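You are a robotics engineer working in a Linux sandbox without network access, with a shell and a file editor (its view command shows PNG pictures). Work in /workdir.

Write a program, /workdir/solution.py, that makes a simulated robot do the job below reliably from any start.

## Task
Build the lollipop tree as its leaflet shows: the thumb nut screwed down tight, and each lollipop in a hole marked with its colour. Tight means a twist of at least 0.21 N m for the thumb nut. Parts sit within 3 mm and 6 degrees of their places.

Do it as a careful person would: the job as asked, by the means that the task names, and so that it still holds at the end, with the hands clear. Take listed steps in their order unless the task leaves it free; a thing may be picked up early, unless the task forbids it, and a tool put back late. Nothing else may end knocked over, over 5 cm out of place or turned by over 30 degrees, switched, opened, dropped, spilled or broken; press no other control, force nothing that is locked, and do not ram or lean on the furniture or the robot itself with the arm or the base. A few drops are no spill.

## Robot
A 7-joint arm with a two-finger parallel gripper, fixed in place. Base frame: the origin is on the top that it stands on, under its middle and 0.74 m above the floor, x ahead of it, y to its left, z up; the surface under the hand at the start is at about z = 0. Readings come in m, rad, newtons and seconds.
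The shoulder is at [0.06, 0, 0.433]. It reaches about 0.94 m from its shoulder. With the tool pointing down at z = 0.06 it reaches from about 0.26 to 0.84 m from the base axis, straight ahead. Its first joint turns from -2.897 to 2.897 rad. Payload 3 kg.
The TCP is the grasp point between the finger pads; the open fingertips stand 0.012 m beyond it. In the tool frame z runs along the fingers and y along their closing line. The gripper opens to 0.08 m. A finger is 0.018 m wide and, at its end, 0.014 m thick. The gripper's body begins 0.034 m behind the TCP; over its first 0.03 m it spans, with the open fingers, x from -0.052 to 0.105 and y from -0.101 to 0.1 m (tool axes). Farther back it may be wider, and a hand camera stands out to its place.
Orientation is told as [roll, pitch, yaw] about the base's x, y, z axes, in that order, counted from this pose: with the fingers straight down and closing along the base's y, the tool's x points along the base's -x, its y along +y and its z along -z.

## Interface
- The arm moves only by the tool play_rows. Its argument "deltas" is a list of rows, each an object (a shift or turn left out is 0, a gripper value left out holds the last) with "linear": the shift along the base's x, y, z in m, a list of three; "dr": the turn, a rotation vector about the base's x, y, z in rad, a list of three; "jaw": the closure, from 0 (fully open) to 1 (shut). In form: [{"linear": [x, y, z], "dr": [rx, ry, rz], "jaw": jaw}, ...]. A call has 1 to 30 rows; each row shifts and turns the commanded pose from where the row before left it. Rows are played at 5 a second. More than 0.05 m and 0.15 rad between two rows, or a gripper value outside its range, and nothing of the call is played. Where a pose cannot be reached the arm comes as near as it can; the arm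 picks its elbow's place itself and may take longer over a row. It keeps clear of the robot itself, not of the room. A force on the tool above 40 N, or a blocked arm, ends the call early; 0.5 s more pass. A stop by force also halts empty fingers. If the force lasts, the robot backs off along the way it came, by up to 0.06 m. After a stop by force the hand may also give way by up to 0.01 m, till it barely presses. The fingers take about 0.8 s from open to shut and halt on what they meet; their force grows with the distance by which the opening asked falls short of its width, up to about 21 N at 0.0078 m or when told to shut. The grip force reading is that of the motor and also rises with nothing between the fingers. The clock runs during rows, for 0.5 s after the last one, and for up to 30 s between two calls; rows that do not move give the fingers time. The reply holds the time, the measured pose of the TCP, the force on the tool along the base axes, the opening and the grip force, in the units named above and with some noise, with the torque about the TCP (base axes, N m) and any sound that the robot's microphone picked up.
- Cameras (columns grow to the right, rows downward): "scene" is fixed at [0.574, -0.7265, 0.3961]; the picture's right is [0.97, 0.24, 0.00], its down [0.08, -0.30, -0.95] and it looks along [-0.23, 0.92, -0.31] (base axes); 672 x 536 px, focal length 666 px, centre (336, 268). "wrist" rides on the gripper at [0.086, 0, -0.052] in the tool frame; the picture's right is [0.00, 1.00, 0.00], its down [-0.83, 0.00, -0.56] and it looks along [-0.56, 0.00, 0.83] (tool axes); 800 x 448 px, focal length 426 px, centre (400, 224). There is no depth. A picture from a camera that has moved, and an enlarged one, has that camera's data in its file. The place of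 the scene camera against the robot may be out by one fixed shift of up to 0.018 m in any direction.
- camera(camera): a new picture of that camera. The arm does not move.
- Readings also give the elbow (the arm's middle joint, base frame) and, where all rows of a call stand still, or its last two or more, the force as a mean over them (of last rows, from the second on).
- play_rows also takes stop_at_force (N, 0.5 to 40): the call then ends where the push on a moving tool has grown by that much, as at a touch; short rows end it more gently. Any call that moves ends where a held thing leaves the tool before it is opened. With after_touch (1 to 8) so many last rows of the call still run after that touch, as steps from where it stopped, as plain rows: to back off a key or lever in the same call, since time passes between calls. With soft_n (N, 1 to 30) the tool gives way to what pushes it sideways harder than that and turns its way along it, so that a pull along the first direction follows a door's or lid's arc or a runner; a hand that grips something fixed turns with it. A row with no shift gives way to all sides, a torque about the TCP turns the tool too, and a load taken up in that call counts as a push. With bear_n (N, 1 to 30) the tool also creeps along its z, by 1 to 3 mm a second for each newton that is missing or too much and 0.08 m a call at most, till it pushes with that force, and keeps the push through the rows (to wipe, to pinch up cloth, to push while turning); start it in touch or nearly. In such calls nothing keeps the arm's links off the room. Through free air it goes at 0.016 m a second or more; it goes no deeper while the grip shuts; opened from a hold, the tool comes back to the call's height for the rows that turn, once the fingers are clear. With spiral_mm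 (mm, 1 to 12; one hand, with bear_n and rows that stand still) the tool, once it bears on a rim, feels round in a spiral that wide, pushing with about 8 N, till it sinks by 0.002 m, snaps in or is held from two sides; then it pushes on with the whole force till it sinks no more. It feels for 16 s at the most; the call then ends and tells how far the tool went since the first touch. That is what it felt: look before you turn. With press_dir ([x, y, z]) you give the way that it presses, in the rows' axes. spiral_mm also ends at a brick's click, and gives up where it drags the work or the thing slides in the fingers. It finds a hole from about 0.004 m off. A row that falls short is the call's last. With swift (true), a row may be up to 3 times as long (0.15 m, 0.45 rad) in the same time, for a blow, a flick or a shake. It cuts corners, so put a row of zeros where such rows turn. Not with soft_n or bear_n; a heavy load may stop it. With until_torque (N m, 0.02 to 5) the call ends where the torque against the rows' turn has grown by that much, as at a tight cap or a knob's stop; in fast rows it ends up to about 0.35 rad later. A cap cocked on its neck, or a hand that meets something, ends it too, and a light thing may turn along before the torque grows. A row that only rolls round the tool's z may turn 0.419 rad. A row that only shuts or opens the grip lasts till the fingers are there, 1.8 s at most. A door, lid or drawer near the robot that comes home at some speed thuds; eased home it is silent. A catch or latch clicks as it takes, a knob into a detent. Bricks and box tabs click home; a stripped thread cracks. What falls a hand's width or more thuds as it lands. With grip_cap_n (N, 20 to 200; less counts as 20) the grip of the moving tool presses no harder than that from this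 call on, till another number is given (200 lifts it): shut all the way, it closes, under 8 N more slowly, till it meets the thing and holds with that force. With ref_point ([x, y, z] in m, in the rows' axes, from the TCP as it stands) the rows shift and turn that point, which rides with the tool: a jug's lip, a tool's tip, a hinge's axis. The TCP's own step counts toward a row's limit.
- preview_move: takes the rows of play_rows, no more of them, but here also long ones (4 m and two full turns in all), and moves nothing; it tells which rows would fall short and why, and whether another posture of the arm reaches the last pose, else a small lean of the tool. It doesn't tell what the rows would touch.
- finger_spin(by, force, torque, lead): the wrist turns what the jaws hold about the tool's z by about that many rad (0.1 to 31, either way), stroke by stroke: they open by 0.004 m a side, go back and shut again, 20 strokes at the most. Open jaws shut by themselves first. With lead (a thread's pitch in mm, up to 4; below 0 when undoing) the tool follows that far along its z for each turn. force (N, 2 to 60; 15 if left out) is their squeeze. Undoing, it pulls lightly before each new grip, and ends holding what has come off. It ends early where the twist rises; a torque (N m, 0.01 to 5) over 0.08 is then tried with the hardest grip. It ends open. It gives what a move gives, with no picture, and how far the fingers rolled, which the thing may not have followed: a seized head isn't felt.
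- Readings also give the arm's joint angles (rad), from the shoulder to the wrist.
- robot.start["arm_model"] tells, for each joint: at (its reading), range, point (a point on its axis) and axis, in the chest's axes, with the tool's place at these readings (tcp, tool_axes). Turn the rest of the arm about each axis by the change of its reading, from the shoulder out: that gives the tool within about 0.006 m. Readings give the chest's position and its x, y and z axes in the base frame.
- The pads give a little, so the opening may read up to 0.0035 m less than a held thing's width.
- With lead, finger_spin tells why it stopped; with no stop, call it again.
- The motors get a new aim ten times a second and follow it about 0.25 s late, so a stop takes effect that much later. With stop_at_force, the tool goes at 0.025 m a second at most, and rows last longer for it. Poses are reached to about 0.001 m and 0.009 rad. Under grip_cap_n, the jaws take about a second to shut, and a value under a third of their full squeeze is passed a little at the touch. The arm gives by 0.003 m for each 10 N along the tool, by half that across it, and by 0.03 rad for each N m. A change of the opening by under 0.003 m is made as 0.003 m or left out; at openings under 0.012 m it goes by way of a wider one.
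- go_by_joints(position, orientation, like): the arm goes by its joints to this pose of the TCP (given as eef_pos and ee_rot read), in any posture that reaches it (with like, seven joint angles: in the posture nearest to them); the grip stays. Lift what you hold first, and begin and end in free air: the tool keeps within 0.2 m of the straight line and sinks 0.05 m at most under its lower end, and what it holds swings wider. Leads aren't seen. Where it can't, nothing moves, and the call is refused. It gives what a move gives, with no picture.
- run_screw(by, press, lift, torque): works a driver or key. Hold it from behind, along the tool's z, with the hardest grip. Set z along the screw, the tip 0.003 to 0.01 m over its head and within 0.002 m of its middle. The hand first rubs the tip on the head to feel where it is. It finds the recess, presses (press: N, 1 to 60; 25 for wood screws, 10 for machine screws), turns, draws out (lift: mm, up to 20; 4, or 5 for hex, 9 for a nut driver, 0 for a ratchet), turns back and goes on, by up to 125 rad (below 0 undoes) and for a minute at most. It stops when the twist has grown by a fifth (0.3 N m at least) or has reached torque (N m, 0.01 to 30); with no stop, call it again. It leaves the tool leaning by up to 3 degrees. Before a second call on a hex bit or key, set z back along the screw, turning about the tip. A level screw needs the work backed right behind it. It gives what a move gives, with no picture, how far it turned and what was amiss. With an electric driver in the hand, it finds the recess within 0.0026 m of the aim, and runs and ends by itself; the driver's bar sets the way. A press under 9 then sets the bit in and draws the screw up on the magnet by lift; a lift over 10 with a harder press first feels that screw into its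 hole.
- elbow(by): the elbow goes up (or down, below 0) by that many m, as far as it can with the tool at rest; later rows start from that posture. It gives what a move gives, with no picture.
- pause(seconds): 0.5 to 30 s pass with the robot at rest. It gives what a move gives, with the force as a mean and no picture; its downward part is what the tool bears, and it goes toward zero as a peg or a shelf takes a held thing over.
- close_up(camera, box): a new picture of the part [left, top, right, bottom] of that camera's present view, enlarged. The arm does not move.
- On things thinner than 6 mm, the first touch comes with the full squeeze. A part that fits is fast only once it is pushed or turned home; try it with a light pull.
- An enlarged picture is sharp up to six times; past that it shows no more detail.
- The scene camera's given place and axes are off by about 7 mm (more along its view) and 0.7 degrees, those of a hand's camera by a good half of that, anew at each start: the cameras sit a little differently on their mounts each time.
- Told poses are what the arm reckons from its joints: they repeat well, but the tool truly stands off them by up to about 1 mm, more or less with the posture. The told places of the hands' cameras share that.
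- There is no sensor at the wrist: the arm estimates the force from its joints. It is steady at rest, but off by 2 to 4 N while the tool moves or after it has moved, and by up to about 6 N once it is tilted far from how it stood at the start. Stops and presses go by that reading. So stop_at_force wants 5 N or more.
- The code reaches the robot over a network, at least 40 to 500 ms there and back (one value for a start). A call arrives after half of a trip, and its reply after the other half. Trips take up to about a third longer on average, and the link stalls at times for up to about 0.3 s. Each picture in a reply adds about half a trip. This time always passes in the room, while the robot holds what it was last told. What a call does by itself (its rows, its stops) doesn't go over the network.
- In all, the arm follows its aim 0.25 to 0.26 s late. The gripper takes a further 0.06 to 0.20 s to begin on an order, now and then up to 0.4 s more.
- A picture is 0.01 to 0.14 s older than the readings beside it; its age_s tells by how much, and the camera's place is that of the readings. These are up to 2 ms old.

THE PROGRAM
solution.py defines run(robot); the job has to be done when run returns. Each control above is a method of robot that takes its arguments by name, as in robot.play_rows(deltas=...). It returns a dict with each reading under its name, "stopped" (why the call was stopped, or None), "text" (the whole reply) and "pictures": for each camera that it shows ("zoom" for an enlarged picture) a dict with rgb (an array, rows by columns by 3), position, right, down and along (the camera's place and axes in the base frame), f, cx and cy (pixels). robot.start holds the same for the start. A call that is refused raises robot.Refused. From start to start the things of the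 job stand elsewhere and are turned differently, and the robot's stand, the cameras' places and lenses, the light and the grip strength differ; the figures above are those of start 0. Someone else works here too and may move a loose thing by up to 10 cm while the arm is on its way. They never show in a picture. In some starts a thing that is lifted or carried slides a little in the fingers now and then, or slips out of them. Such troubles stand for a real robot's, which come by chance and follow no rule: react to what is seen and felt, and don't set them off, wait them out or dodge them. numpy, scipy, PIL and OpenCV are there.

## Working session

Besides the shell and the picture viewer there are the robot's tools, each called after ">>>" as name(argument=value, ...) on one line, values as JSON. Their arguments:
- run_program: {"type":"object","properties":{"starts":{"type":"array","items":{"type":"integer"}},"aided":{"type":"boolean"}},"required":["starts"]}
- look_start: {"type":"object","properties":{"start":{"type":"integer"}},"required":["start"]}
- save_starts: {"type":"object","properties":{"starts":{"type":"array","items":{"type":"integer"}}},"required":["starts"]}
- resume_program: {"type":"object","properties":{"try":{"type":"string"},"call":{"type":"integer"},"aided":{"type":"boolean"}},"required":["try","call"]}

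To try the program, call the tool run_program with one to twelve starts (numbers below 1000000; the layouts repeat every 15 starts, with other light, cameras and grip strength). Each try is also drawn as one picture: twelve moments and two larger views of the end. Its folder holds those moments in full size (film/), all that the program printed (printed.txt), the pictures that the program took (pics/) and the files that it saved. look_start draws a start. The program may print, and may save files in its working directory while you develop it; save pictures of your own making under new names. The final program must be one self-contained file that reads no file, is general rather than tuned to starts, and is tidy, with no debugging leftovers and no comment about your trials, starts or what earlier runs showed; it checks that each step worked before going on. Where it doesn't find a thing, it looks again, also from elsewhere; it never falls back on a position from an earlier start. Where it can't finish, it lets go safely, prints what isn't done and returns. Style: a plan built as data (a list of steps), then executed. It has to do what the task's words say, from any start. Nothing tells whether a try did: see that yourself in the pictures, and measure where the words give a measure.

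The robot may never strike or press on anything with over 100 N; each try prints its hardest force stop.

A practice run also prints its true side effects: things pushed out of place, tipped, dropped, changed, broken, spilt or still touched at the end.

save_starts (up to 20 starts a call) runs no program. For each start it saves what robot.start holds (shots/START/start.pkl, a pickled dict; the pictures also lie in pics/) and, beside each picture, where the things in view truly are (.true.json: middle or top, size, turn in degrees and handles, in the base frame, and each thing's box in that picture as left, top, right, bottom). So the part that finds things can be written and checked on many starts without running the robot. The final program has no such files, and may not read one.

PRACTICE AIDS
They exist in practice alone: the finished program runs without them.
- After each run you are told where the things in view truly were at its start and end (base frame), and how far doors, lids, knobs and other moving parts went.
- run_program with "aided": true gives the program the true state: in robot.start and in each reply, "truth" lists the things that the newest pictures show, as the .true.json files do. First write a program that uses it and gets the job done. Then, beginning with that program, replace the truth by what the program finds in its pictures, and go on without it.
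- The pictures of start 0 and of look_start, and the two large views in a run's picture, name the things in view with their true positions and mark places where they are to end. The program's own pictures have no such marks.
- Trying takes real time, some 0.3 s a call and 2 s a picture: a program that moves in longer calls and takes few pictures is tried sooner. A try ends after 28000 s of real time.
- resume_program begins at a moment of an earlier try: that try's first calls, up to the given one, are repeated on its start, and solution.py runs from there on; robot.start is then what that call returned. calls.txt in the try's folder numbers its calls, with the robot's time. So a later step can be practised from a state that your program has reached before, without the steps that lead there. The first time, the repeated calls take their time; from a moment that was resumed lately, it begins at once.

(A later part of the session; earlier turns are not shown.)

View /workdir/dev/t.png

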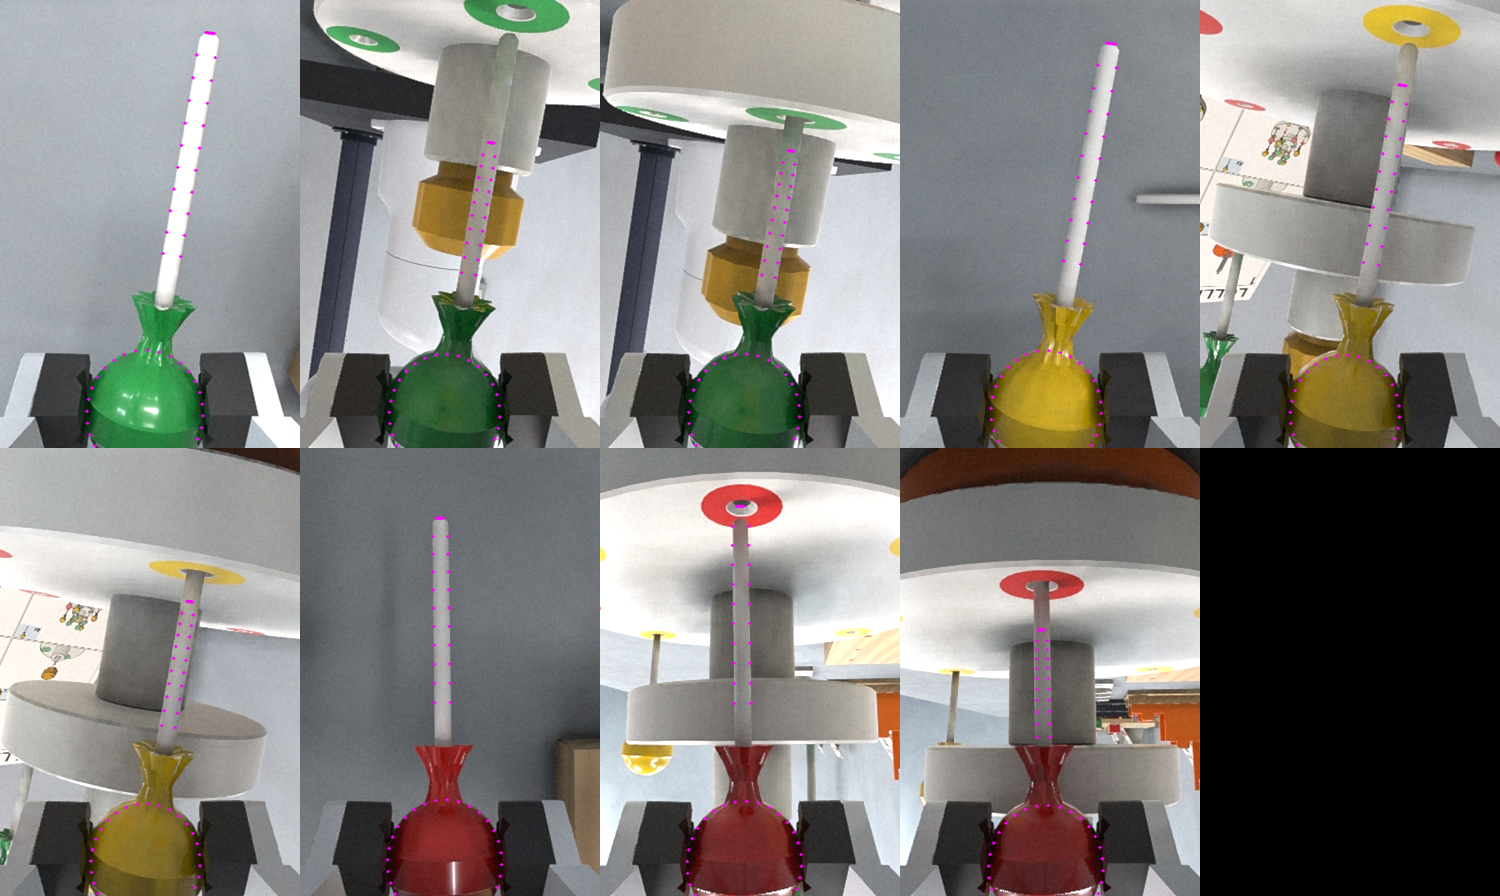

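View /workdir/dev/t2.png

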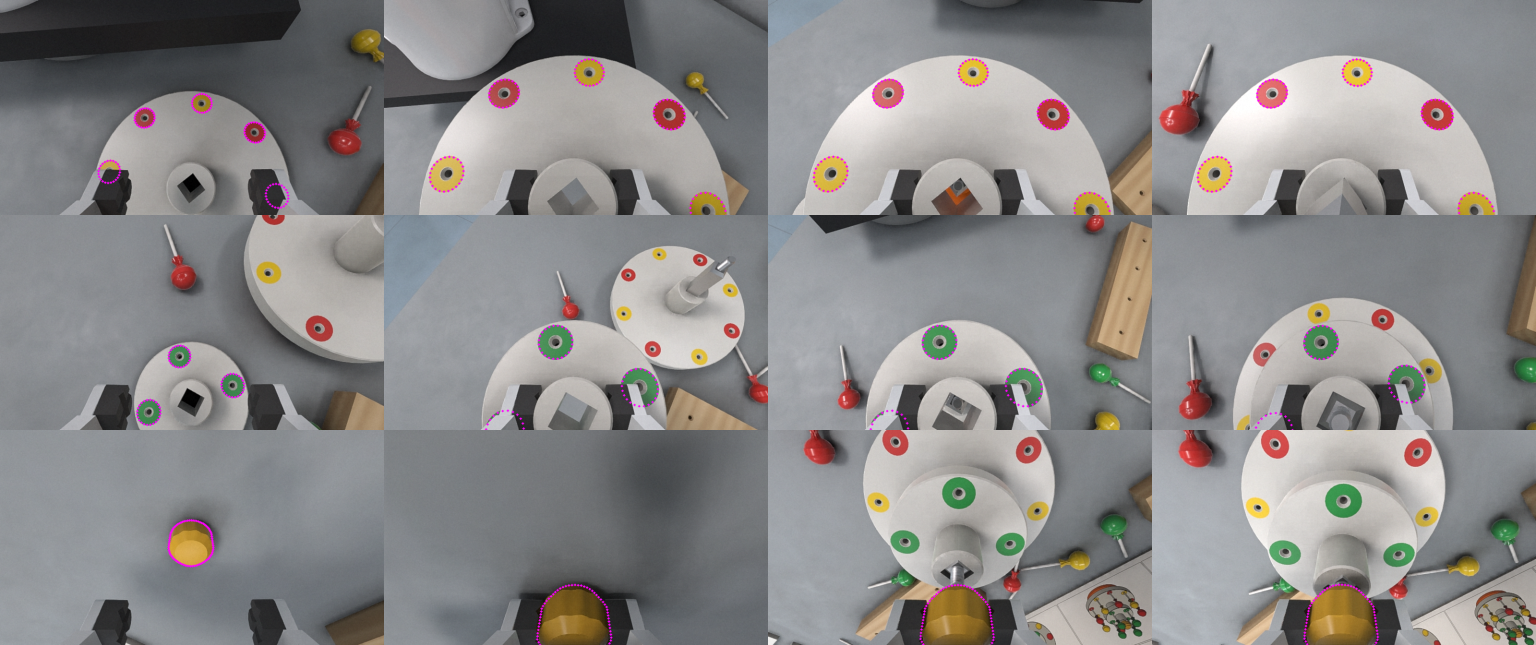

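```bash
cd /workdir; wc -l src/*.py; cat src/a_head.py src/b_arm.py src/c_robot.py
```

```text
  118 src/a_head.py
  374 src/b_arm.py
   83 src/c_robot.py
  209 src/d_sight.py
  253 src/e_things.py
  209 src/f_find.py
   95 src/g_bench.py
 1341 total
"""Builds the lollipop tree: two tiers on the post, the thumb nut, then twelve lollipops."""
import itertools
from dataclasses import dataclass, field, replace

import cv2
import numpy as np
from scipy import ndimage
from scipy.optimize import least_squares
from scipy.spatial.transform import Rotation

UP = np.array([0.0, 0.0, 1.0])
rad = np.radians


class Trouble(Exception):
    """An attempt did not work out."""


# ---------------------------------------------------------------- the kit (metres)

FOOT_RADIUS, FOOT_THICKNESS, COLLAR_RADIUS, COLLAR_TOP = 0.066, 0.016, 0.022, 0.035
POST_SIDE, POST_SHOULDER, STUD_TOP = 0.014, 0.141, 0.158
DISC_THICKNESS, MARK_RADIUS, SINK_RADIUS = 0.0195, 0.010, 0.004
NUT_RADIUS, NUT_HEIGHT, NUT_SEAT, THREAD_PITCH_MM = 0.016, 0.026, 0.145, 1.25
HEAD_RADIUS, BELT_RADIUS, STICK_RADIUS, STICK_REACH = 0.0127, 0.0134, 0.0019, 0.0805
HEAD_HEIGHT, HOLE_DEPTH = 0.0129, 0.015
BLOCK_LENGTH, BLOCK_HEIGHT, BLOCK_WIDTHS = 0.22, 0.028, {"wide block": 0.11, "long block": 0.055}
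SHEET_WIDTH, SHEET_LENGTH, SHEET_SLOPE, SHEET_DEPTH = 0.42, 0.297, rad(62), 0.195
BENCH_SIDE = 0.58
SHEET_ROWS, SHEET_COLUMNS = (0.0, 0.008, 0.094, 0.181, 0.268, 0.297), (-0.21, -0.2, -0.067, 0.067, 0.2, 0.21)


@dataclass(frozen=True)
class TierKind:
    radius: float
    height: float
    hub: float
    ring: float
    seat: float
    marks: tuple  # colour and angle from a flat of the square bore


TIERS = {
    "large tier": TierKind(0.09, 0.06, 0.017, 0.077, 0.035,
                           tuple(("yellow" if k % 2 else "red", k * np.pi / 4) for k in range(8))),
    "small tier": TierKind(0.05, 0.05, 0.016, 0.038, 0.095,
                           tuple(("green", k * np.pi / 4) for k in (1, 3, 5, 7))),
}


# ---------------------------------------------------------------- small geometry

def norm(v):
    return np.linalg.norm(v, axis=-1)


def unit(v):
    return v / norm(v)[..., None]


def heading(angle):
    return np.stack([np.cos(angle), np.sin(angle), np.zeros_like(angle)], -1)


def bearing(v):
    return np.arctan2(v[..., 1], v[..., 0])


def wrap(angle, period=2 * np.pi):
    return (angle + period / 2) % period - period / 2


def at_height(point, z):
    return np.array([point[0], point[1], z])


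def turn_about(axis, angle):
    angle = np.asarray(angle, float)
    i, j = (axis + 1) % 3, (axis + 2) % 3
    matrix = np.zeros(angle.shape + (3, 3))
    matrix[..., axis, axis] = 1
    matrix[..., i, i] = matrix[..., j, j] = np.cos(angle)
    matrix[..., j, i] = np.sin(angle)
    matrix[..., i, j] = -matrix[..., j, i]
    return matrix


def rx(angle):
    return turn_about(0, angle)


def ry(angle):
    return turn_about(1, angle)


def rz(angle):
    return turn_about(2, angle)


def turned(vector):
    return Rotation.from_rotvec(vector).as_matrix()


def turn_between(start, end):
    return Rotation.from_matrix(end @ np.swapaxes(start, -1, -2)).as_rotvec()


def swing(a, b):
    """The least rotation that takes unit vector a to unit vector b."""
    axis = np.cross(a, b)
    return turned(axis / np.maximum(norm(axis), 1e-9)[..., None]
                  * np.arctan2(norm(axis), (a * b).sum(-1))[..., None])


def grid(*axes):
    return [a.ravel() for a in np.meshgrid(*axes, indexing="ij")]


# ---------------------------------------------------------------- the arm's kinematics

DOWN = np.diag([-1.0, 1.0, -1.0])
SHOULDER = np.array([0.06, 0.0, 0.433])
UPPER_ARM, FOREARM, ELBOW_OFFSET, WRIST_OFFSET, TOOL_LENGTH = 0.316, 0.384, 0.0825, 0.088, 0.207
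LINKS = ((0, 0, 0), (0, 0, -1), (0, UPPER_ARM, 1), (ELBOW_OFFSET, 0, 1),
         (-ELBOW_OFFSET, FOREARM, -1), (0, 0, 1), (WRIST_OFFSET, 0, 1))
JOINT_SIGN = np.array([1, 1, 1, -1, 1, -1, 1.0])
JOINT_ZERO = np.array([0, 0, 0, 0, 0, np.pi, np.pi / 4])
JOINT_LOW = np.array([-2.862, -1.727, -2.862, 0.5, -2.862, -0.575, -3.647])
JOINT_HIGH = np.array([2.862, 1.727, 2.862, 3.036, 2.862, 3.124, 2.076])
FLANGE_TURN = 0.75 * np.pi
RAISED_ARM = np.array([-0.25, 0.0, 1.9])


def link_frames(q):
    """Place and axes of the seven links and of the tool, for any number of postures."""
    angles = np.asarray(q, float) * JOINT_SIGN + JOINT_ZERO
    axes = np.broadcast_to(np.eye(3), angles.shape[:-1] + (3, 3))
    place, frames = SHOULDER, []
    for k, (across, along, twist) in enumerate(LINKS):
        place = place + across * axes[..., 0]
        axes = axes @ rx(twist * np.pi / 2)
        place = place + along * axes[..., 2]
        axes = axes @ rz(angles[..., k])
        frames.append((place, axes))
    return frames + [(place + TOOL_LENGTH * axes[..., 2], axes @ rz(FLANGE_TURN))]


def tool_pose(q):
    return link_frames(q)[-1]


def joint_room(q):
    return np.minimum(q - JOINT_LOW, JOINT_HIGH - q).min(-1)


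def inverse_kinematics(places, axes, samples=48):
    """Postures that reach the tool poses, over a sweep of the last joint, and whose pose each is."""
    last = np.linspace(JOINT_LOW[6] + 0.08, JOINT_HIGH[6] - 0.08, samples) + JOINT_ZERO[6]
    owner, t7 = grid(np.arange(len(places)), last)
    link6 = axes[owner] @ rz(-FLANGE_TURN - t7) @ rx(-np.pi / 2)
    to_shoulder = SHOULDER - places[owner] + TOOL_LENGTH * axes[owner, :, 2] + WRIST_OFFSET * link6[..., 0]
    upper, fore = np.hypot(ELBOW_OFFSET, UPPER_ARM), np.hypot(ELBOW_OFFSET, FOREARM)
    cosine = (upper ** 2 + fore ** 2 - norm(to_shoulder) ** 2) / (2 * upper * fore)
    t4 = (np.arccos(np.clip(cosine, -1, 1)) + np.arctan2(-UPPER_ARM, -ELBOW_OFFSET)
          - np.arctan2(FOREARM, -ELBOW_OFFSET))
    x4 = ELBOW_OFFSET * (1 - np.cos(t4)) - UPPER_ARM * np.sin(t4)
    y4 = ELBOW_OFFSET * np.sin(t4) - UPPER_ARM * np.cos(t4) - FOREARM
    v6 = np.einsum("nji,nj->ni", link6, to_shoulder)
    keep = (np.abs(cosine) < 1) & (np.abs(v6[:, 2]) < np.abs(x4))
    owner, t7, link6, t4, x4, y4, v6 = (a[keep] for a in (owner, t7, link6, t4, x4, y4, v6))
    first, found = np.arcsin(v6[:, 2] / x4), []
    for t5 in (first, wrap(np.pi - first)):
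        t6 = (np.arctan2(y4, x4 * np.cos(t5)) - bearing(v6) + 1) % (2 * np.pi) - 1
        link3 = link6 @ rz(-t6) @ ry(-t5) @ rz(-t4) @ rx(-np.pi / 2)
        t1, t2 = bearing(link3[:, :, 2]), np.arccos(np.clip(link3[:, 2, 2], -1, 1))
        t3 = np.arctan2(link3[:, 2, 1], -link3[:, 2, 0])
        for shoulder in ((t1, t2, t3), (wrap(t1 + np.pi), -t2, wrap(t3 + np.pi))):
            found.append(np.stack([*shoulder, t4, t5, t6, t7], -1))
    q = (np.concatenate(found) - JOINT_ZERO) * JOINT_SIGN
    keep = joint_room(q) > 0.01
    return q[keep], np.tile(owner, 4)[keep]


def settle(q, place, axes):
    """The posture near q that reaches a nearby tool pose, as the arm would track it, or None."""
    q = np.array(q, float)
    for _ in range(12):
        frames = link_frames(q)
        error = np.concatenate([place - frames[-1][0], 0.3 * turn_between(frames[-1][1], axes)])
        if norm(error) < 1e-4:
            return q
        spins = np.array([f[1][:, 2] for f in frames[:7]]) * JOINT_SIGN[:, None]
        levers = frames[-1][0] - np.array([f[0] for f in frames[:7]])
        jacobian = np.hstack([np.cross(spins, levers), 0.3 * spins]).T
        jacobian[:, np.minimum(q - JOINT_LOW, JOINT_HIGH - q) < 0.005] *= 0.05
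        step = jacobian.T @ np.linalg.solve(jacobian @ jacobian.T + 1e-5 * np.eye(6), error)
        q = np.clip(q + step / max(1.0, np.abs(step).max() / 0.3), JOINT_LOW, JOINT_HIGH)
    return None


def track(q, places, axes):
    """Postures along straight tool moves through the places, or None where the arm cannot follow."""
    postures, here = [np.array(q, float)], tool_pose(q)[0]
    for there in places:
        for place in np.linspace(here, there, int(norm(there - here) / 0.012) + 2)[1:]:
            q = settle(postures[-1], place, axes)
            if q is None or np.abs(q - postures[-1]).max() > 0.25:
                return None
            postures.append(q)
        here = there
    return np.array(postures)


def awkwardness(q):
    """A cost that grows near joint limits, with a stretched or swung-out elbow and a flipped wrist."""
    room = np.minimum(q - JOINT_LOW, JOINT_HIGH - q)
    return ((np.maximum(0, 1 - room / 0.3) ** 2).sum(-1) + 0.12 * q[..., 2] ** 2 + 0.04 * q[..., 4] ** 2
            + np.maximum(0, 0.9 - q[..., 3]) + np.maximum(0, -0.5 - q[..., 1]))


# ---------------------------------------------------------------- shapes and clearances

def span(x, y, z, axes=np.eye(3)):
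    """A box from its extents: middle, half sizes and axes."""
    extents = np.array([x, y, z], float)
    return extents.mean(1), np.abs(extents[:, 1] - extents[:, 0]) / 2, axes


def placed(box, place, axes):
    return place + axes @ box[0], box[1], axes @ box[2]


def box_edges(box, step):
    middle, half, axes = box
    points = [np.insert(np.array(corner, float), k, t)
              for k in range(3) for corner in itertools.product((-1, 1), repeat=2)
              for t in np.linspace(-1, 1, int(2 * half[k] / step) + 2)]
    return middle + (np.unique(points, axis=0) * half) @ axes.T


def balls_at(points, radius):
    points = np.reshape(points, (-1, 3))
    return np.column_stack([points, np.broadcast_to(radius, len(points))])


def ball_ring(middle, radius, size, step):
    angles = np.linspace(0, 2 * np.pi, int(2 * np.pi * radius / step) + 1, endpoint=False)
    return balls_at(middle + radius * heading(angles), size)


def box_distance(points, box):
    """Signed distance to a box; points are columns."""
    middle, half, axes = (np.float32(a) for a in box)
    over = np.abs(axes.T @ points - (middle @ axes)[:, None]) - half[:, None]
    return np.sqrt((np.maximum(over, 0) ** 2).sum(0)) + np.minimum(over.max(0), 0)


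def drum_distance(points, drum):
    """Signed distance to an upright cylinder; points are columns."""
    x, y, radius, bottom, top = np.float32(drum)
    side = np.sqrt((points[0] - x) ** 2 + (points[1] - y) ** 2) - radius
    end = np.abs(points[2] - (bottom + top) / 2) - (top - bottom) / 2
    return np.sqrt(np.maximum(side, 0) ** 2 + np.maximum(end, 0) ** 2) + np.minimum(np.maximum(side, end), 0)


def columns(points):
    return np.ascontiguousarray(np.reshape(points, (-1, 3)).T, np.float32)


def carried(places, axes, points):
    """Points given in a frame, for each of that frame's poses."""
    return places[..., None, :] + points @ np.swapaxes(axes, -1, -2)


@dataclass
class Shape:
    """Bulky parts as boxes and upright cylinders; thin parts and edges as balls."""
    boxes: list = field(default_factory=list)
    drums: list = field(default_factory=list)
    balls: np.ndarray = field(default_factory=lambda: np.zeros((0, 4)))

    def __add__(self, other):
        return Shape(self.boxes + other.boxes, self.drums + other.drums, np.vstack([self.balls, other.balls]))

    @staticmethod
    def edged(*boxes):
        return Shape(list(boxes), balls=balls_at(np.vstack([box_edges(box, 0.012) for box in boxes]), 0.0))

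    def around(self, point, reach):
        column = columns(point)
        return Shape([b for b in self.boxes if box_distance(column, b)[0] < reach],
                     [d for d in self.drums if drum_distance(column, d)[0] < reach],
                     self.balls[norm(self.balls[:, :3] - point) < reach])

    def solid_distance(self, points):
        column = columns(points)
        least = np.ones(column.shape[1], np.float32)
        for box in self.boxes:
            least = np.minimum(least, box_distance(column, box))
        for drum in self.drums:
            least = np.minimum(least, drum_distance(column, drum))
        return least.reshape(np.shape(points)[:-1])

    def hides(self, eyes, points):
        """Whether a bulky part stands between eyes and points."""
        shares = np.linspace(0, 1, 40)[1:, None] ** 1.5
        lines = points[..., None, :] + shares * (eyes - points)[..., None, :]
        return (self.solid_distance(lines) < 0).any(-1)

    def distance(self, points):
        least = self.solid_distance(points)
        if len(self.balls):
            column, middles = columns(points), np.float32(self.balls[:, :3])
            squares = (middles ** 2).sum(1)[:, None] - 2 * middles @ column + (column ** 2).sum(0)
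            gaps = np.sqrt(np.maximum(squares, 0)) - np.float32(self.balls[:, 3:])
            least = np.minimum(least, gaps.min(0).reshape(least.shape))
        return least


HAND_BOXES = (
    span((-0.021, 0.021), (-0.102, 0.102), (-0.05, -0.034)),
    span((-0.027, 0.027), (-0.103, 0.103), (-0.07, -0.05)),
    span((-0.032, 0.032), (-0.103, 0.103), (-0.106, -0.07)),
    span((-0.033, 0.033), (-0.092, 0.102), (-0.145, -0.106)),
    span((-0.052, -0.02), (-0.016, 0.016), (-0.081, -0.044)),
    span((0.03, 0.08), (-0.005, 0.005), (-0.096, -0.074)),
    span((0.078, 0.104), (-0.013, 0.013), (-0.078, -0.052), ry(rad(-34.2))),
)
HAND_POINTS = np.vstack([box_edges(box, 0.035) for box in HAND_BOXES])
HAND_MARGIN, ARM_MARGIN = 0.002, 0.012
FINGER_REACH = 0.012
LINK_BALLS = {
    2: np.array([(0, 0, -0.1, 0.06), (0.08, 0.06, 0, 0.058), (0.08, 0.02, 0, 0.058)]),
    3: np.array([(0, 0, 0.02, 0.058), (0, 0, 0.06, 0.058), (-0.08, 0.095, 0, 0.06)]),
    4: np.array([(0, 0, -0.22, 0.06), (0, 0.04, -0.18, 0.052), (0, 0.08, -0.13, 0.036),
                 (0, 0.085, -0.08, 0.036), (0, 0.055, 0, 0.058), (0, 0.08, 0, 0.055)]),
    5: np.array([(0, 0, 0, 0.058), (0.044, 0, 0, 0.056), (0.088, 0.035, 0, 0.054), (0.088, -0.015, 0, 0.054)]),
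    6: np.array([(0, 0, 0.075, 0.048)]),
}
PLATE = span((-0.197, 0.148), (-0.131, 0.214), (0.064, 0.1))
PLATE_RIM = box_edges(PLATE, 0.012)
STAND = Shape([PLATE, span((-0.095, 0.07), (-0.098, 0.096), (0.1, 0.125))],
              [(0, 0, 0.125, 0, 0.064), (0.06, 0, 0.076, 0.1, 0.17), (0.0, 0, 0.09, 0.1, 0.19),
               (0.06, 0, 0.066, 0.17, 0.24), (0.06, 0, 0.06, 0.24, 0.433)],
              balls_at(PLATE_RIM[PLATE_RIM[:, 0] > -0.1], 0.0))
POLE = Shape(drums=[(-0.162, 0.169, 0.045, 0.1, 1.6)])


def finger_boxes(gap):
    return [box for side in (1, -1) for box in (
        span((-0.009, 0.009), (side * gap / 2, side * (gap / 2 + 0.0145)), (-0.012, FINGER_REACH)),
        span((-0.0105, 0.0105), (side * (gap / 2 + 0.005), side * (gap / 2 + 0.026)), (-0.034, -0.014)))]


def hand_clearance(room, places, axes, gap):
    """Least distance of the hand from the room and the table, for many tool poses."""
    least = np.ones(len(places))
    local = (room.balls[:, :3] - places[:, None]) @ axes
    fingers = finger_boxes(gap)
    finger_points = np.vstack([box_edges(box, 0.013) for box in fingers])
    for boxes, points, margin in ((HAND_BOXES, HAND_POINTS, HAND_MARGIN), (fingers, finger_points, 0.0)):
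        world = carried(places, axes, points)
        gaps = np.minimum(room.solid_distance(world), world[..., 2]).min(1)
        if len(room.balls):
            gaps = np.minimum(gaps, (Shape(list(boxes)).solid_distance(local) - room.balls[:, 3]).min(1))
        least = np.minimum(least, gaps - margin)
    return least


def load_clearance(room, places, axes, load):
    """Least distance from the room of what the hand carries (balls in the tool's frame)."""
    return (room.distance(carried(places, axes, load[:, :3])) - load[:, 3]).min(1)


def arm_clearance(room, q):
    """Least distance of the arm's links from the room, and of its wrist and hand from its own body."""
    frames = link_frames(q)
    middles = np.concatenate([carried(*frames[k], b[:, :3]) for k, b in LINK_BALLS.items()], 1)
    radii = np.concatenate([b[:, 3] for b in LINK_BALLS.values()])
    gaps = np.minimum((room + POLE).distance(middles), middles[..., 2]) - radii - ARM_MARGIN
    outer = len(LINK_BALLS[2]) + len(LINK_BALLS[3])
    points = np.concatenate([middles[:, outer:], carried(*frames[-1], HAND_POINTS[::3])], 1)
    sizes = np.concatenate([radii[outer:], np.full(len(HAND_POINTS[::3]), 0.006)])
    own, offsets = STAND.solid_distance(points), points - SHOULDER
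    for link, low, high in ((1, -0.07, 0.07), (2, 0.0, 0.15)):
        axis = frames[link][1][:, None, :, 2]
        along = np.clip((offsets * axis).sum(-1), low, high)
        own = np.minimum(own, norm(offsets - along[..., None] * axis) - 0.06)
    return gaps.min(1), (own - sizes).min(1)


def clearance(room, q, gap, load=None):
    """Least distance of the whole arm, and its load, from everything."""
    places, axes = tool_pose(q)
    gaps, own = arm_clearance(room, q)
    least = np.minimum(np.minimum(gaps, 3 * own), hand_clearance(room + STAND + POLE, places, axes, gap))
    if load is not None:
        lowest = (carried(places, axes, load[:, :3])[..., 2] - load[:, 3]).min(1)
        least = np.minimum(least, np.minimum(lowest, load_clearance(room + STAND + POLE, places, axes, load)))
    return least


def best_postures(room, places, axes, near=None):
    """For each tool pose the handiest clear posture and its cost (infinite where there is none)."""
    q, owner = inverse_kinematics(places, axes)
    best, costs = np.zeros((len(places), 7)), np.full(len(places), np.inf)
    cost = awkwardness(q) + (0 if near is None else 0.12 * np.abs(q - near).max(1))
    order = np.lexsort((cost, owner))
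    rank = np.arange(len(order)) - np.searchsorted(owner[order], owner[order])
    for low, high in ((0, 4), (4, 16), (16, 200)):
        batch = order[(rank >= low) & (rank < high) & np.isinf(costs[owner[order]])]
        if len(batch):
            gaps, own = arm_clearance(room, q[batch])
            total = cost[batch] + np.maximum(0, 1 - gaps / 0.03) ** 2 + 2 * np.maximum(0, 1 - own / 0.03) ** 2
            for k in np.flatnonzero((gaps > 0) & (own > 0.003)):
                if total[k] < costs[owner[batch[k]]]:
                    costs[owner[batch[k]]], best[owner[batch[k]]] = total[k], q[batch[k]]
    return best, costs


def find_route(room, start, goal, gap, load=None):
    """Postures between which straight joint moves stay clear, the goal last; None if there are none."""
    ends = np.array([start, goal])
    end_room = np.minimum(clearance(room, ends, gap, load), 0.025) - 0.002

    def clear(a, b):
        q = np.linspace(a, b, int(np.abs(b - a).max() / 0.035) + 3)
        places = tool_pose(q)[0]
        if (places[:, 2].min() < places[[0, -1], 2].min() - 0.03
                or norm(places - np.linspace(places[0], places[-1], len(q))).max() > 0.15):
            if np.abs(b - a).max() < 0.4:
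                return None
            halves = clear(a, (a + b) / 2), clear((a + b) / 2, b)
            return None if None in halves else halves[0] + [(a + b) / 2] + halves[1]
        from_ends = np.abs(q[:, None] - ends).max(-1)
        needed = np.minimum(0.025, (end_room + 0.04 * np.maximum(0, from_ends - 0.1)).min(1))
        for part in (slice(3, None, 6), slice(None)):
            if len(q[part]) and (clearance(room, q[part], gap, load) < needed[part]).any():
                return None
        return []

    direct = clear(start, goal)
    if direct is not None:
        return direct + [goal]
    rng, nodes = np.random.default_rng(0), [start, goal]
    for q in ends:
        place, axes = tool_pose(q)
        for rise in (0.06, 0.14, 0.24):
            path = track(q, [place + rise * UP], axes)
            nodes += [] if path is None else [path[-1]]
    blocked, edges = {(0, 1)}, {}
    for spread in (0.0, 0.15, 0.3, 0.6):
        shares = np.clip(rng.uniform(-0.2, 1.2, (120, 2)), 0, 1)[:, [0, 0, 0, 0, 1, 1, 1]]
        trial = start + shares * (goal - start)
        trial[:, 1:4] += rng.uniform(0, 1, (len(trial), 1)) * (RAISED_ARM - trial[:, 1:4])
        trial = np.clip(trial + rng.normal(0, spread, trial.shape), JOINT_LOW + 0.1, JOINT_HIGH - 0.1)
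        trial = trial[(tool_pose(trial)[0][:, 2] > 0.2) & (trial[:, 1] > -0.7)]
        nodes += list(trial[clearance(room, trial, gap, load) > 0.04][:25])
        steps = np.array(nodes)[:, None] - np.array(nodes)
        lengths = np.abs(steps).max(-1) + 0.2 * norm(steps) + 0.5
        for _ in range(120):
            for i, j in blocked:
                lengths[i, j] = lengths[j, i] = np.inf
            chain = shortest_chain(lengths)
            if chain is None:
                break
            for i, j in zip(chain, chain[1:]):
                if (i, j) not in edges:
                    edges[i, j] = clear(nodes[i], nodes[j])
                if edges[i, j] is None:
                    blocked.add((i, j))
                    break
            else:
                return [q for i, j in zip(chain, chain[1:]) for q in edges[i, j] + [nodes[j]]]
    return None


def shortest_chain(lengths):
    """The cheapest chain of nodes from node 0 to node 1."""
    cost, before = lengths[0].copy(), np.zeros(len(lengths), int)
    for _ in range(5):
        through = cost[:, None] + lengths
        better = through.min(0) < cost
        cost[better], before[better] = through.min(0)[better], through.argmin(0)[better]
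    if np.isinf(cost[1]):
        return None
    chain = [1]
    while chain[0] != 0:
        chain.insert(0, before[chain[0]])
    return chain


# ---------------------------------------------------------------- driving the robot

OPEN_GAP = 0.08


def floats(values):
    return [float(v) for v in values]


class Arm:
    """The robot, with its readings and its commanded pose kept track of."""

    def __init__(self, robot):
        self.robot = robot
        self.note(robot.start)
        self.aim = self.place, self.axes

    def note(self, reply):
        self.place = np.array(reply["eef_pos"])
        self.axes = Rotation.from_euler("xyz", reply["ee_rot"]).as_matrix() @ DOWN
        self.q = np.array(reply["joint angles"])
        self.gap, self.force = reply["finger_gap"], np.array(reply["ft_force"])

    def call(self, control, **arguments):
        try:
            reply = getattr(self.robot, control)(**arguments)
        except self.robot.Refused as refusal:
            raise Trouble(f"{control} was refused: {refusal}") from None
        if "eef_pos" in reply:
            self.note(reply)
        return reply

    def play(self, rows, **options):
        """Plays rows of (shift, turn) or of ready fields; tells whether they were cut short."""
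        reply = self.call("play_rows", deltas=rows, **options)
        for row in rows:
            self.aim = self.aim[0] + row.get("linear", 0), turned(row.get("dr", (0, 0, 0))) @ self.aim[1]
        cut = reply["stopped"] is not None or "out of reach" in reply["text"]
        if cut or "soft_n" in options or "bear_n" in options:
            self.aim = self.place, self.axes
        return cut

    def rows_to(self, place, axes=None, step=0.03):
        shift = place - self.aim[0]
        turn = np.zeros(3) if axes is None else turn_between(self.aim[1], axes)
        count = min(28, int(max(norm(shift) / step, norm(turn) / 0.12)) + 1)
        return [{"linear": floats(shift / count), "dr": floats(turn / count)} for _ in range(count)]

    def move(self, place, axes=None, step=0.03, still=0, **options):
        return self.play(self.rows_to(place, axes, step) + [{}] * still, **options)

    def grip(self, gap, **options):
        self.play([{"jaw": float(np.clip(1 - gap / OPEN_GAP, 0, 1))}], **options)

    def go(self, goal):
        """A straight move of the joints, made in shorter legs where a long one is refused."""
        place, axes = tool_pose(goal)
        length = np.abs(goal - self.q).max()
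        if length < 1.4:
            try:
                reply = self.call("go_by_joints", position=floats(place), like=floats(goal),
                                  orientation=floats(Rotation.from_matrix(axes @ DOWN).as_euler("xyz")))
            except Trouble:
                if length < 0.3:
                    if self.move(place, axes):
                        raise
                    return
            else:
                self.aim = (place, axes) if reply["stopped"] is None else (self.place, self.axes)
                if reply["stopped"] is not None:
                    raise Trouble("the arm was stopped on its way")
                return
        for q in np.linspace(self.q, goal, max(2, int(length / 1.2) + 1) + 1)[1:]:
            self.go(q)

    def travel(self, room, goal, load=None):
        route = find_route(room, self.q, goal, self.gap, load)
        if route is None:
            raise Trouble("no free way")
        for q in route:
            self.go(q)
```

```bash
cd /workdir; cat src/d_sight.py
```

```text
# ---------------------------------------------------------------- pictures

COLOURS = {  # range of hue in degrees, range of saturation
    "red": (-20, 10, 0.4, 1), "orange": (11, 28, 0.4, 1), "wood": (26, 39, 0.22, 0.52), "amber": (34, 43, 0.45, 1),
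    "yellow": (37, 64, 0.52, 1), "green": (100, 165, 0.32, 1), "any orange": (5, 32, 0.2, 1),
}


def lookup(image, pixels):
    """Bilinear samples of an image at pixel positions of any shape; zero outside."""
    flat = np.float32(np.reshape(pixels, (-1, 2))) - 0.5
    padded = np.resize(flat, (len(flat) // 1024 + 1, 1024, 2))
    values = cv2.remap(image, padded, None, cv2.INTER_LINEAR).reshape(-1, *image.shape[2:])
    return values[:len(flat)].reshape(np.shape(pixels)[:-1] + image.shape[2:])


def told_pose(picture):
    return np.array(picture["position"]), np.column_stack([picture["right"], picture["down"], picture["along"]])


class Camera:
    """The wrist camera: its told place on the hand, and its small errors of mounting and of colour."""

    def __init__(self, picture, place, axes):
        eye, facing = told_pose(picture)
        self.seat, self.facing = (eye - place) @ axes, axes.T @ facing
        self.focal, self.centre = picture["f"], np.array([picture["cx"], picture["cy"]])
        self.drift, self.level, self.shift, self.turn = np.zeros(3), 0.0, np.zeros(3), np.eye(3)
        self.balance = np.ones(3, np.float32)

    def seat_on(self, views):
        """Makes the camera's told places agree with the hand's readings."""
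        matrix = np.vstack([np.hstack([view.reading[1], np.eye(3)]) for view in views])
        offsets = np.concatenate([view.told[0] - view.reading[0] for view in views])
        solution = np.linalg.lstsq(matrix, offsets, rcond=None)[0]
        self.seat, self.drift = solution[:3], solution[3:]
        self.facing = Rotation.from_matrix([view.reading[1].T @ view.told[1] for view in views]).mean().as_matrix()

    def balance_on(self, views):
        pixels = np.vstack([view.rgb[::7, ::7].reshape(-1, 3) for view in views]) + 1.0
        pixels = pixels[pixels.min(1) > 0.7 * pixels.max(1)]
        self.balance = np.float32(np.median(pixels.mean(1, keepdims=True) / pixels, 0))

    def hand_poses(self, eyes, axes):
        tool = axes @ self.facing.T
        return eyes - tool @ self.seat, tool

    def border(self, points):
        """How many pixels inside the picture's edge points of the tool's frame lie."""
        local = ((points - self.seat) @ self.facing - self.shift) @ self.turn
        return (self.centre - np.abs(self.focal * local[..., :2] / np.maximum(local[..., 2:], 0.005))).min(-1)


class View:
    """One picture of the wrist camera, with the hand's readings when it was taken."""

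    def __init__(self, camera, picture, reading, gap):
        self.camera, self.told, self.reading, self.gap = camera, told_pose(picture), reading, gap
        self.focal, self.centre = picture["f"], np.array([picture["cx"], picture["cy"]])
        self.rgb, self.layers = picture["rgb"], {}
        self.size = np.array(self.rgb.shape[1::-1])

    @property
    def mount(self):
        return self.told[0] - self.camera.drift + self.camera.level * UP

    @property
    def hand(self):
        return self.camera.hand_poses(self.mount, self.told[1])

    @property
    def eye(self):
        return self.mount + self.told[1] @ self.camera.shift

    @property
    def axes(self):
        return self.told[1] @ self.camera.turn

    def depth(self, points):
        return (points - self.eye) @ self.axes[:, 2]

    def project(self, points):
        local = (points - self.eye) @ self.axes
        return self.centre + self.focal * local[..., :2] / np.maximum(local[..., 2:], 0.005)

    def ray(self, pixels):
        local = (pixels - self.centre) / self.focal
        return unit(np.concatenate([local, np.ones_like(local[..., :1])], -1) @ self.axes.T)

    def on_level(self, pixels, z):
        ray = self.ray(pixels)
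        return self.eye + ray * ((z - self.eye[2]) / np.minimum(ray[..., 2], -0.05))[..., None]

    def at(self, name, pixels):
        return lookup(self.layer(name), pixels)

    def shows(self, points):
        return (self.depth(points) > 0.02) & (self.at("open", self.project(points)) > 0.99)

    def layer(self, name):
        if name not in self.layers:
            self.layers[name] = np.float32(self.make_layer(name))
        return self.layers[name]

    def make_layer(self, name):
        if name == "colour":
            return cv2.GaussianBlur(self.rgb * self.camera.balance / 255, None, 0.6)
        if name == "grey":
            return self.layer("colour").mean(2)
        if name == "tone":
            return np.log(self.layer("colour") + 0.08)
        if name == "hsv":
            return cv2.cvtColor(self.layer("colour"), cv2.COLOR_RGB2HSV)
        if name == "open":
            return self.past_fingers()
        if name == "streaks":
            return self.streaks()
        if name.startswith("not "):
            return 1 - self.layer(name[4:])
        low, high, least, most = COLOURS[name]
        hue, saturation, value = np.moveaxis(self.layer("hsv"), 2, 0)
        return (((hue - low) % 360 < high - low) & (saturation > least) & (saturation <= most)
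                & (saturation * value > 0.035))

    def past_fingers(self):
        mask = np.ones(self.rgb.shape[:2], np.uint8)
        for middle, half, axes in finger_boxes(self.gap):
            corners = carried(*self.hand, box_edges((middle, half + 0.0005, axes), 1.0))
            cv2.fillConvexPoly(mask, cv2.convexHull(np.int32(self.project(corners))), 0)
        return mask

    def segments(self, least):
        found = cv2.createLineSegmentDetector().detect(np.uint8(np.clip(self.layer("grey") * 300, 0, 255)))[0]
        ends = np.zeros((0, 2, 2)) if found is None else found.reshape(-1, 2, 2) + 0.5
        return ends[(norm(ends[:, 1] - ends[:, 0]) > least) & (lookup(self.layer("open"), ends.mean(1)) > 0.5)]

    def streaks(self):
        """Straight edges and lines, as the cosine and sine of twice their direction."""
        image = np.zeros(self.rgb.shape[:2] + (2,), np.float32)
        for a, b in self.segments(14):
            angle = 2 * float(bearing(b - a))
            cv2.line(image, np.int32(16 * a - 8), np.int32(16 * b - 8), (np.cos(angle), np.sin(angle)), 1, 8, 4)
        return image


# ---------------------------------------------------------------- the leaflet

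def sheet_point(across, up):
    return np.stack(np.broadcast_arrays(across, up * np.cos(SHEET_SLOPE), up * np.sin(SHEET_SLOPE)), -1)


def leaflet_shape(place, yaw):
    """The leaflet on its easel, with the walls and the neighbouring work place that bound the bench."""
    top = sheet_point(0.0, SHEET_LENGTH)
    front = sheet_point(0.0, SHEET_LENGTH / 2), np.array([SHEET_WIDTH / 2, SHEET_LENGTH / 2, 0.002]), rx(SHEET_SLOPE)
    filling = front[0] - 0.012 * front[2][:, 2], front[1] + (0, -0.008, 0.01), front[2]
    back = span((-SHEET_WIDTH / 2, SHEET_WIDTH / 2), (top[1] - 0.005, SHEET_DEPTH), (0, top[2]))
    bounds = (span((-3, 3), (SHEET_DEPTH, 1), (0, 3)), span((-2, -BENCH_SIDE), (-0.65, 1), (0, 3)),
              span((BENCH_SIDE, 2), (-0.65, 1), (0, 0.22)))
    front, back, *others = (placed(box, place, rz(yaw)) for box in (front, back, filling, *bounds))
    return Shape.edged(front) + Shape([back, *others])


def find_leaflet(views, guess=None):
    """Place of the middle of the leaflet's lower edge and its heading, from its outline and printed grid."""
    rows, columns_ = np.array(SHEET_ROWS), np.array(SHEET_COLUMNS)
    level = sheet_point(*grid(np.linspace(-0.19, 0.19, 12), rows))
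    rising = sheet_point(*grid(columns_, np.linspace(0.02, 0.26, 9)))
    points = np.vstack([level, rising])
    further = np.vstack([level + sheet_point(0.01, 0), rising + sheet_point(0, 0.01)])

    def score(poses, blurred):
        places, axes, total = poses * (1, 1, 0), rz(poses[:, 2]), 0
        for view, streaks in blurred:
            pixels = view.project(carried(places, axes, points))
            angle = 2 * bearing(view.project(carried(places, axes, further)) - pixels)
            found = lookup(streaks, pixels)
            total = total + np.tanh(found[..., 0] * np.cos(angle) + found[..., 1] * np.sin(angle)).sum(1)
        return total

    def blur(width):
        return [(v, cv2.GaussianBlur(v.layer("streaks"), None, width) * 2.5 * width) for v in views]

    coarse, fine, starts = blur(4.0), blur(1.5), [] if guess is None else [[(*guess[0][:2], guess[1])]]
    for view, streaks in coarse if guess is None else ():
        ends = view.segments(45)
        ends = ends[np.argsort(-norm(ends[:, 1] - ends[:, 0]))[:25]]
        if len(ends):
            k, up, across = grid(np.arange(len(ends)), rows, np.arange(-0.19, 0.2, 0.012))
            a, b = (view.on_level(ends[k, end], up * np.sin(SHEET_SLOPE)) for end in (0, 1))
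            yaw = bearing(b - a) + np.pi * (np.cross(b - a, a - SHOULDER)[:, 2] < 0)
            poses = (a + b) / 2 - (rz(yaw) @ sheet_point(across, up)[..., None])[..., 0]
            poses[:, 2] = yaw
            starts.append(poses[np.argsort(-score(poses, [(view, streaks)]))[:60]])
    if not starts:
        raise Trouble("the leaflet is not in view")
    poses = np.vstack(starts)
    steps = np.column_stack(grid(*[(-1, 0, 1)] * 3)) * (1, 1, 4)
    for keep, size, blurred in ((12, 0.004, coarse), (4, 0.002, coarse), (2, 0.001, fine), (1, 0.0004, fine)):
        poses = poses[np.argsort(-score(poses, blurred))[:keep]]
        for _ in range(5):
            trials = poses[:, None] + size * steps
            best = score(trials.reshape(-1, 3), blurred).reshape(len(poses), -1).argmax(1)
            poses = trials[np.arange(len(poses)), best]
    if score(poses, fine)[0] < 45:
        raise Trouble("the leaflet is not in view")
    return at_height(poses[0], 0.0), poses[0, 2]
```

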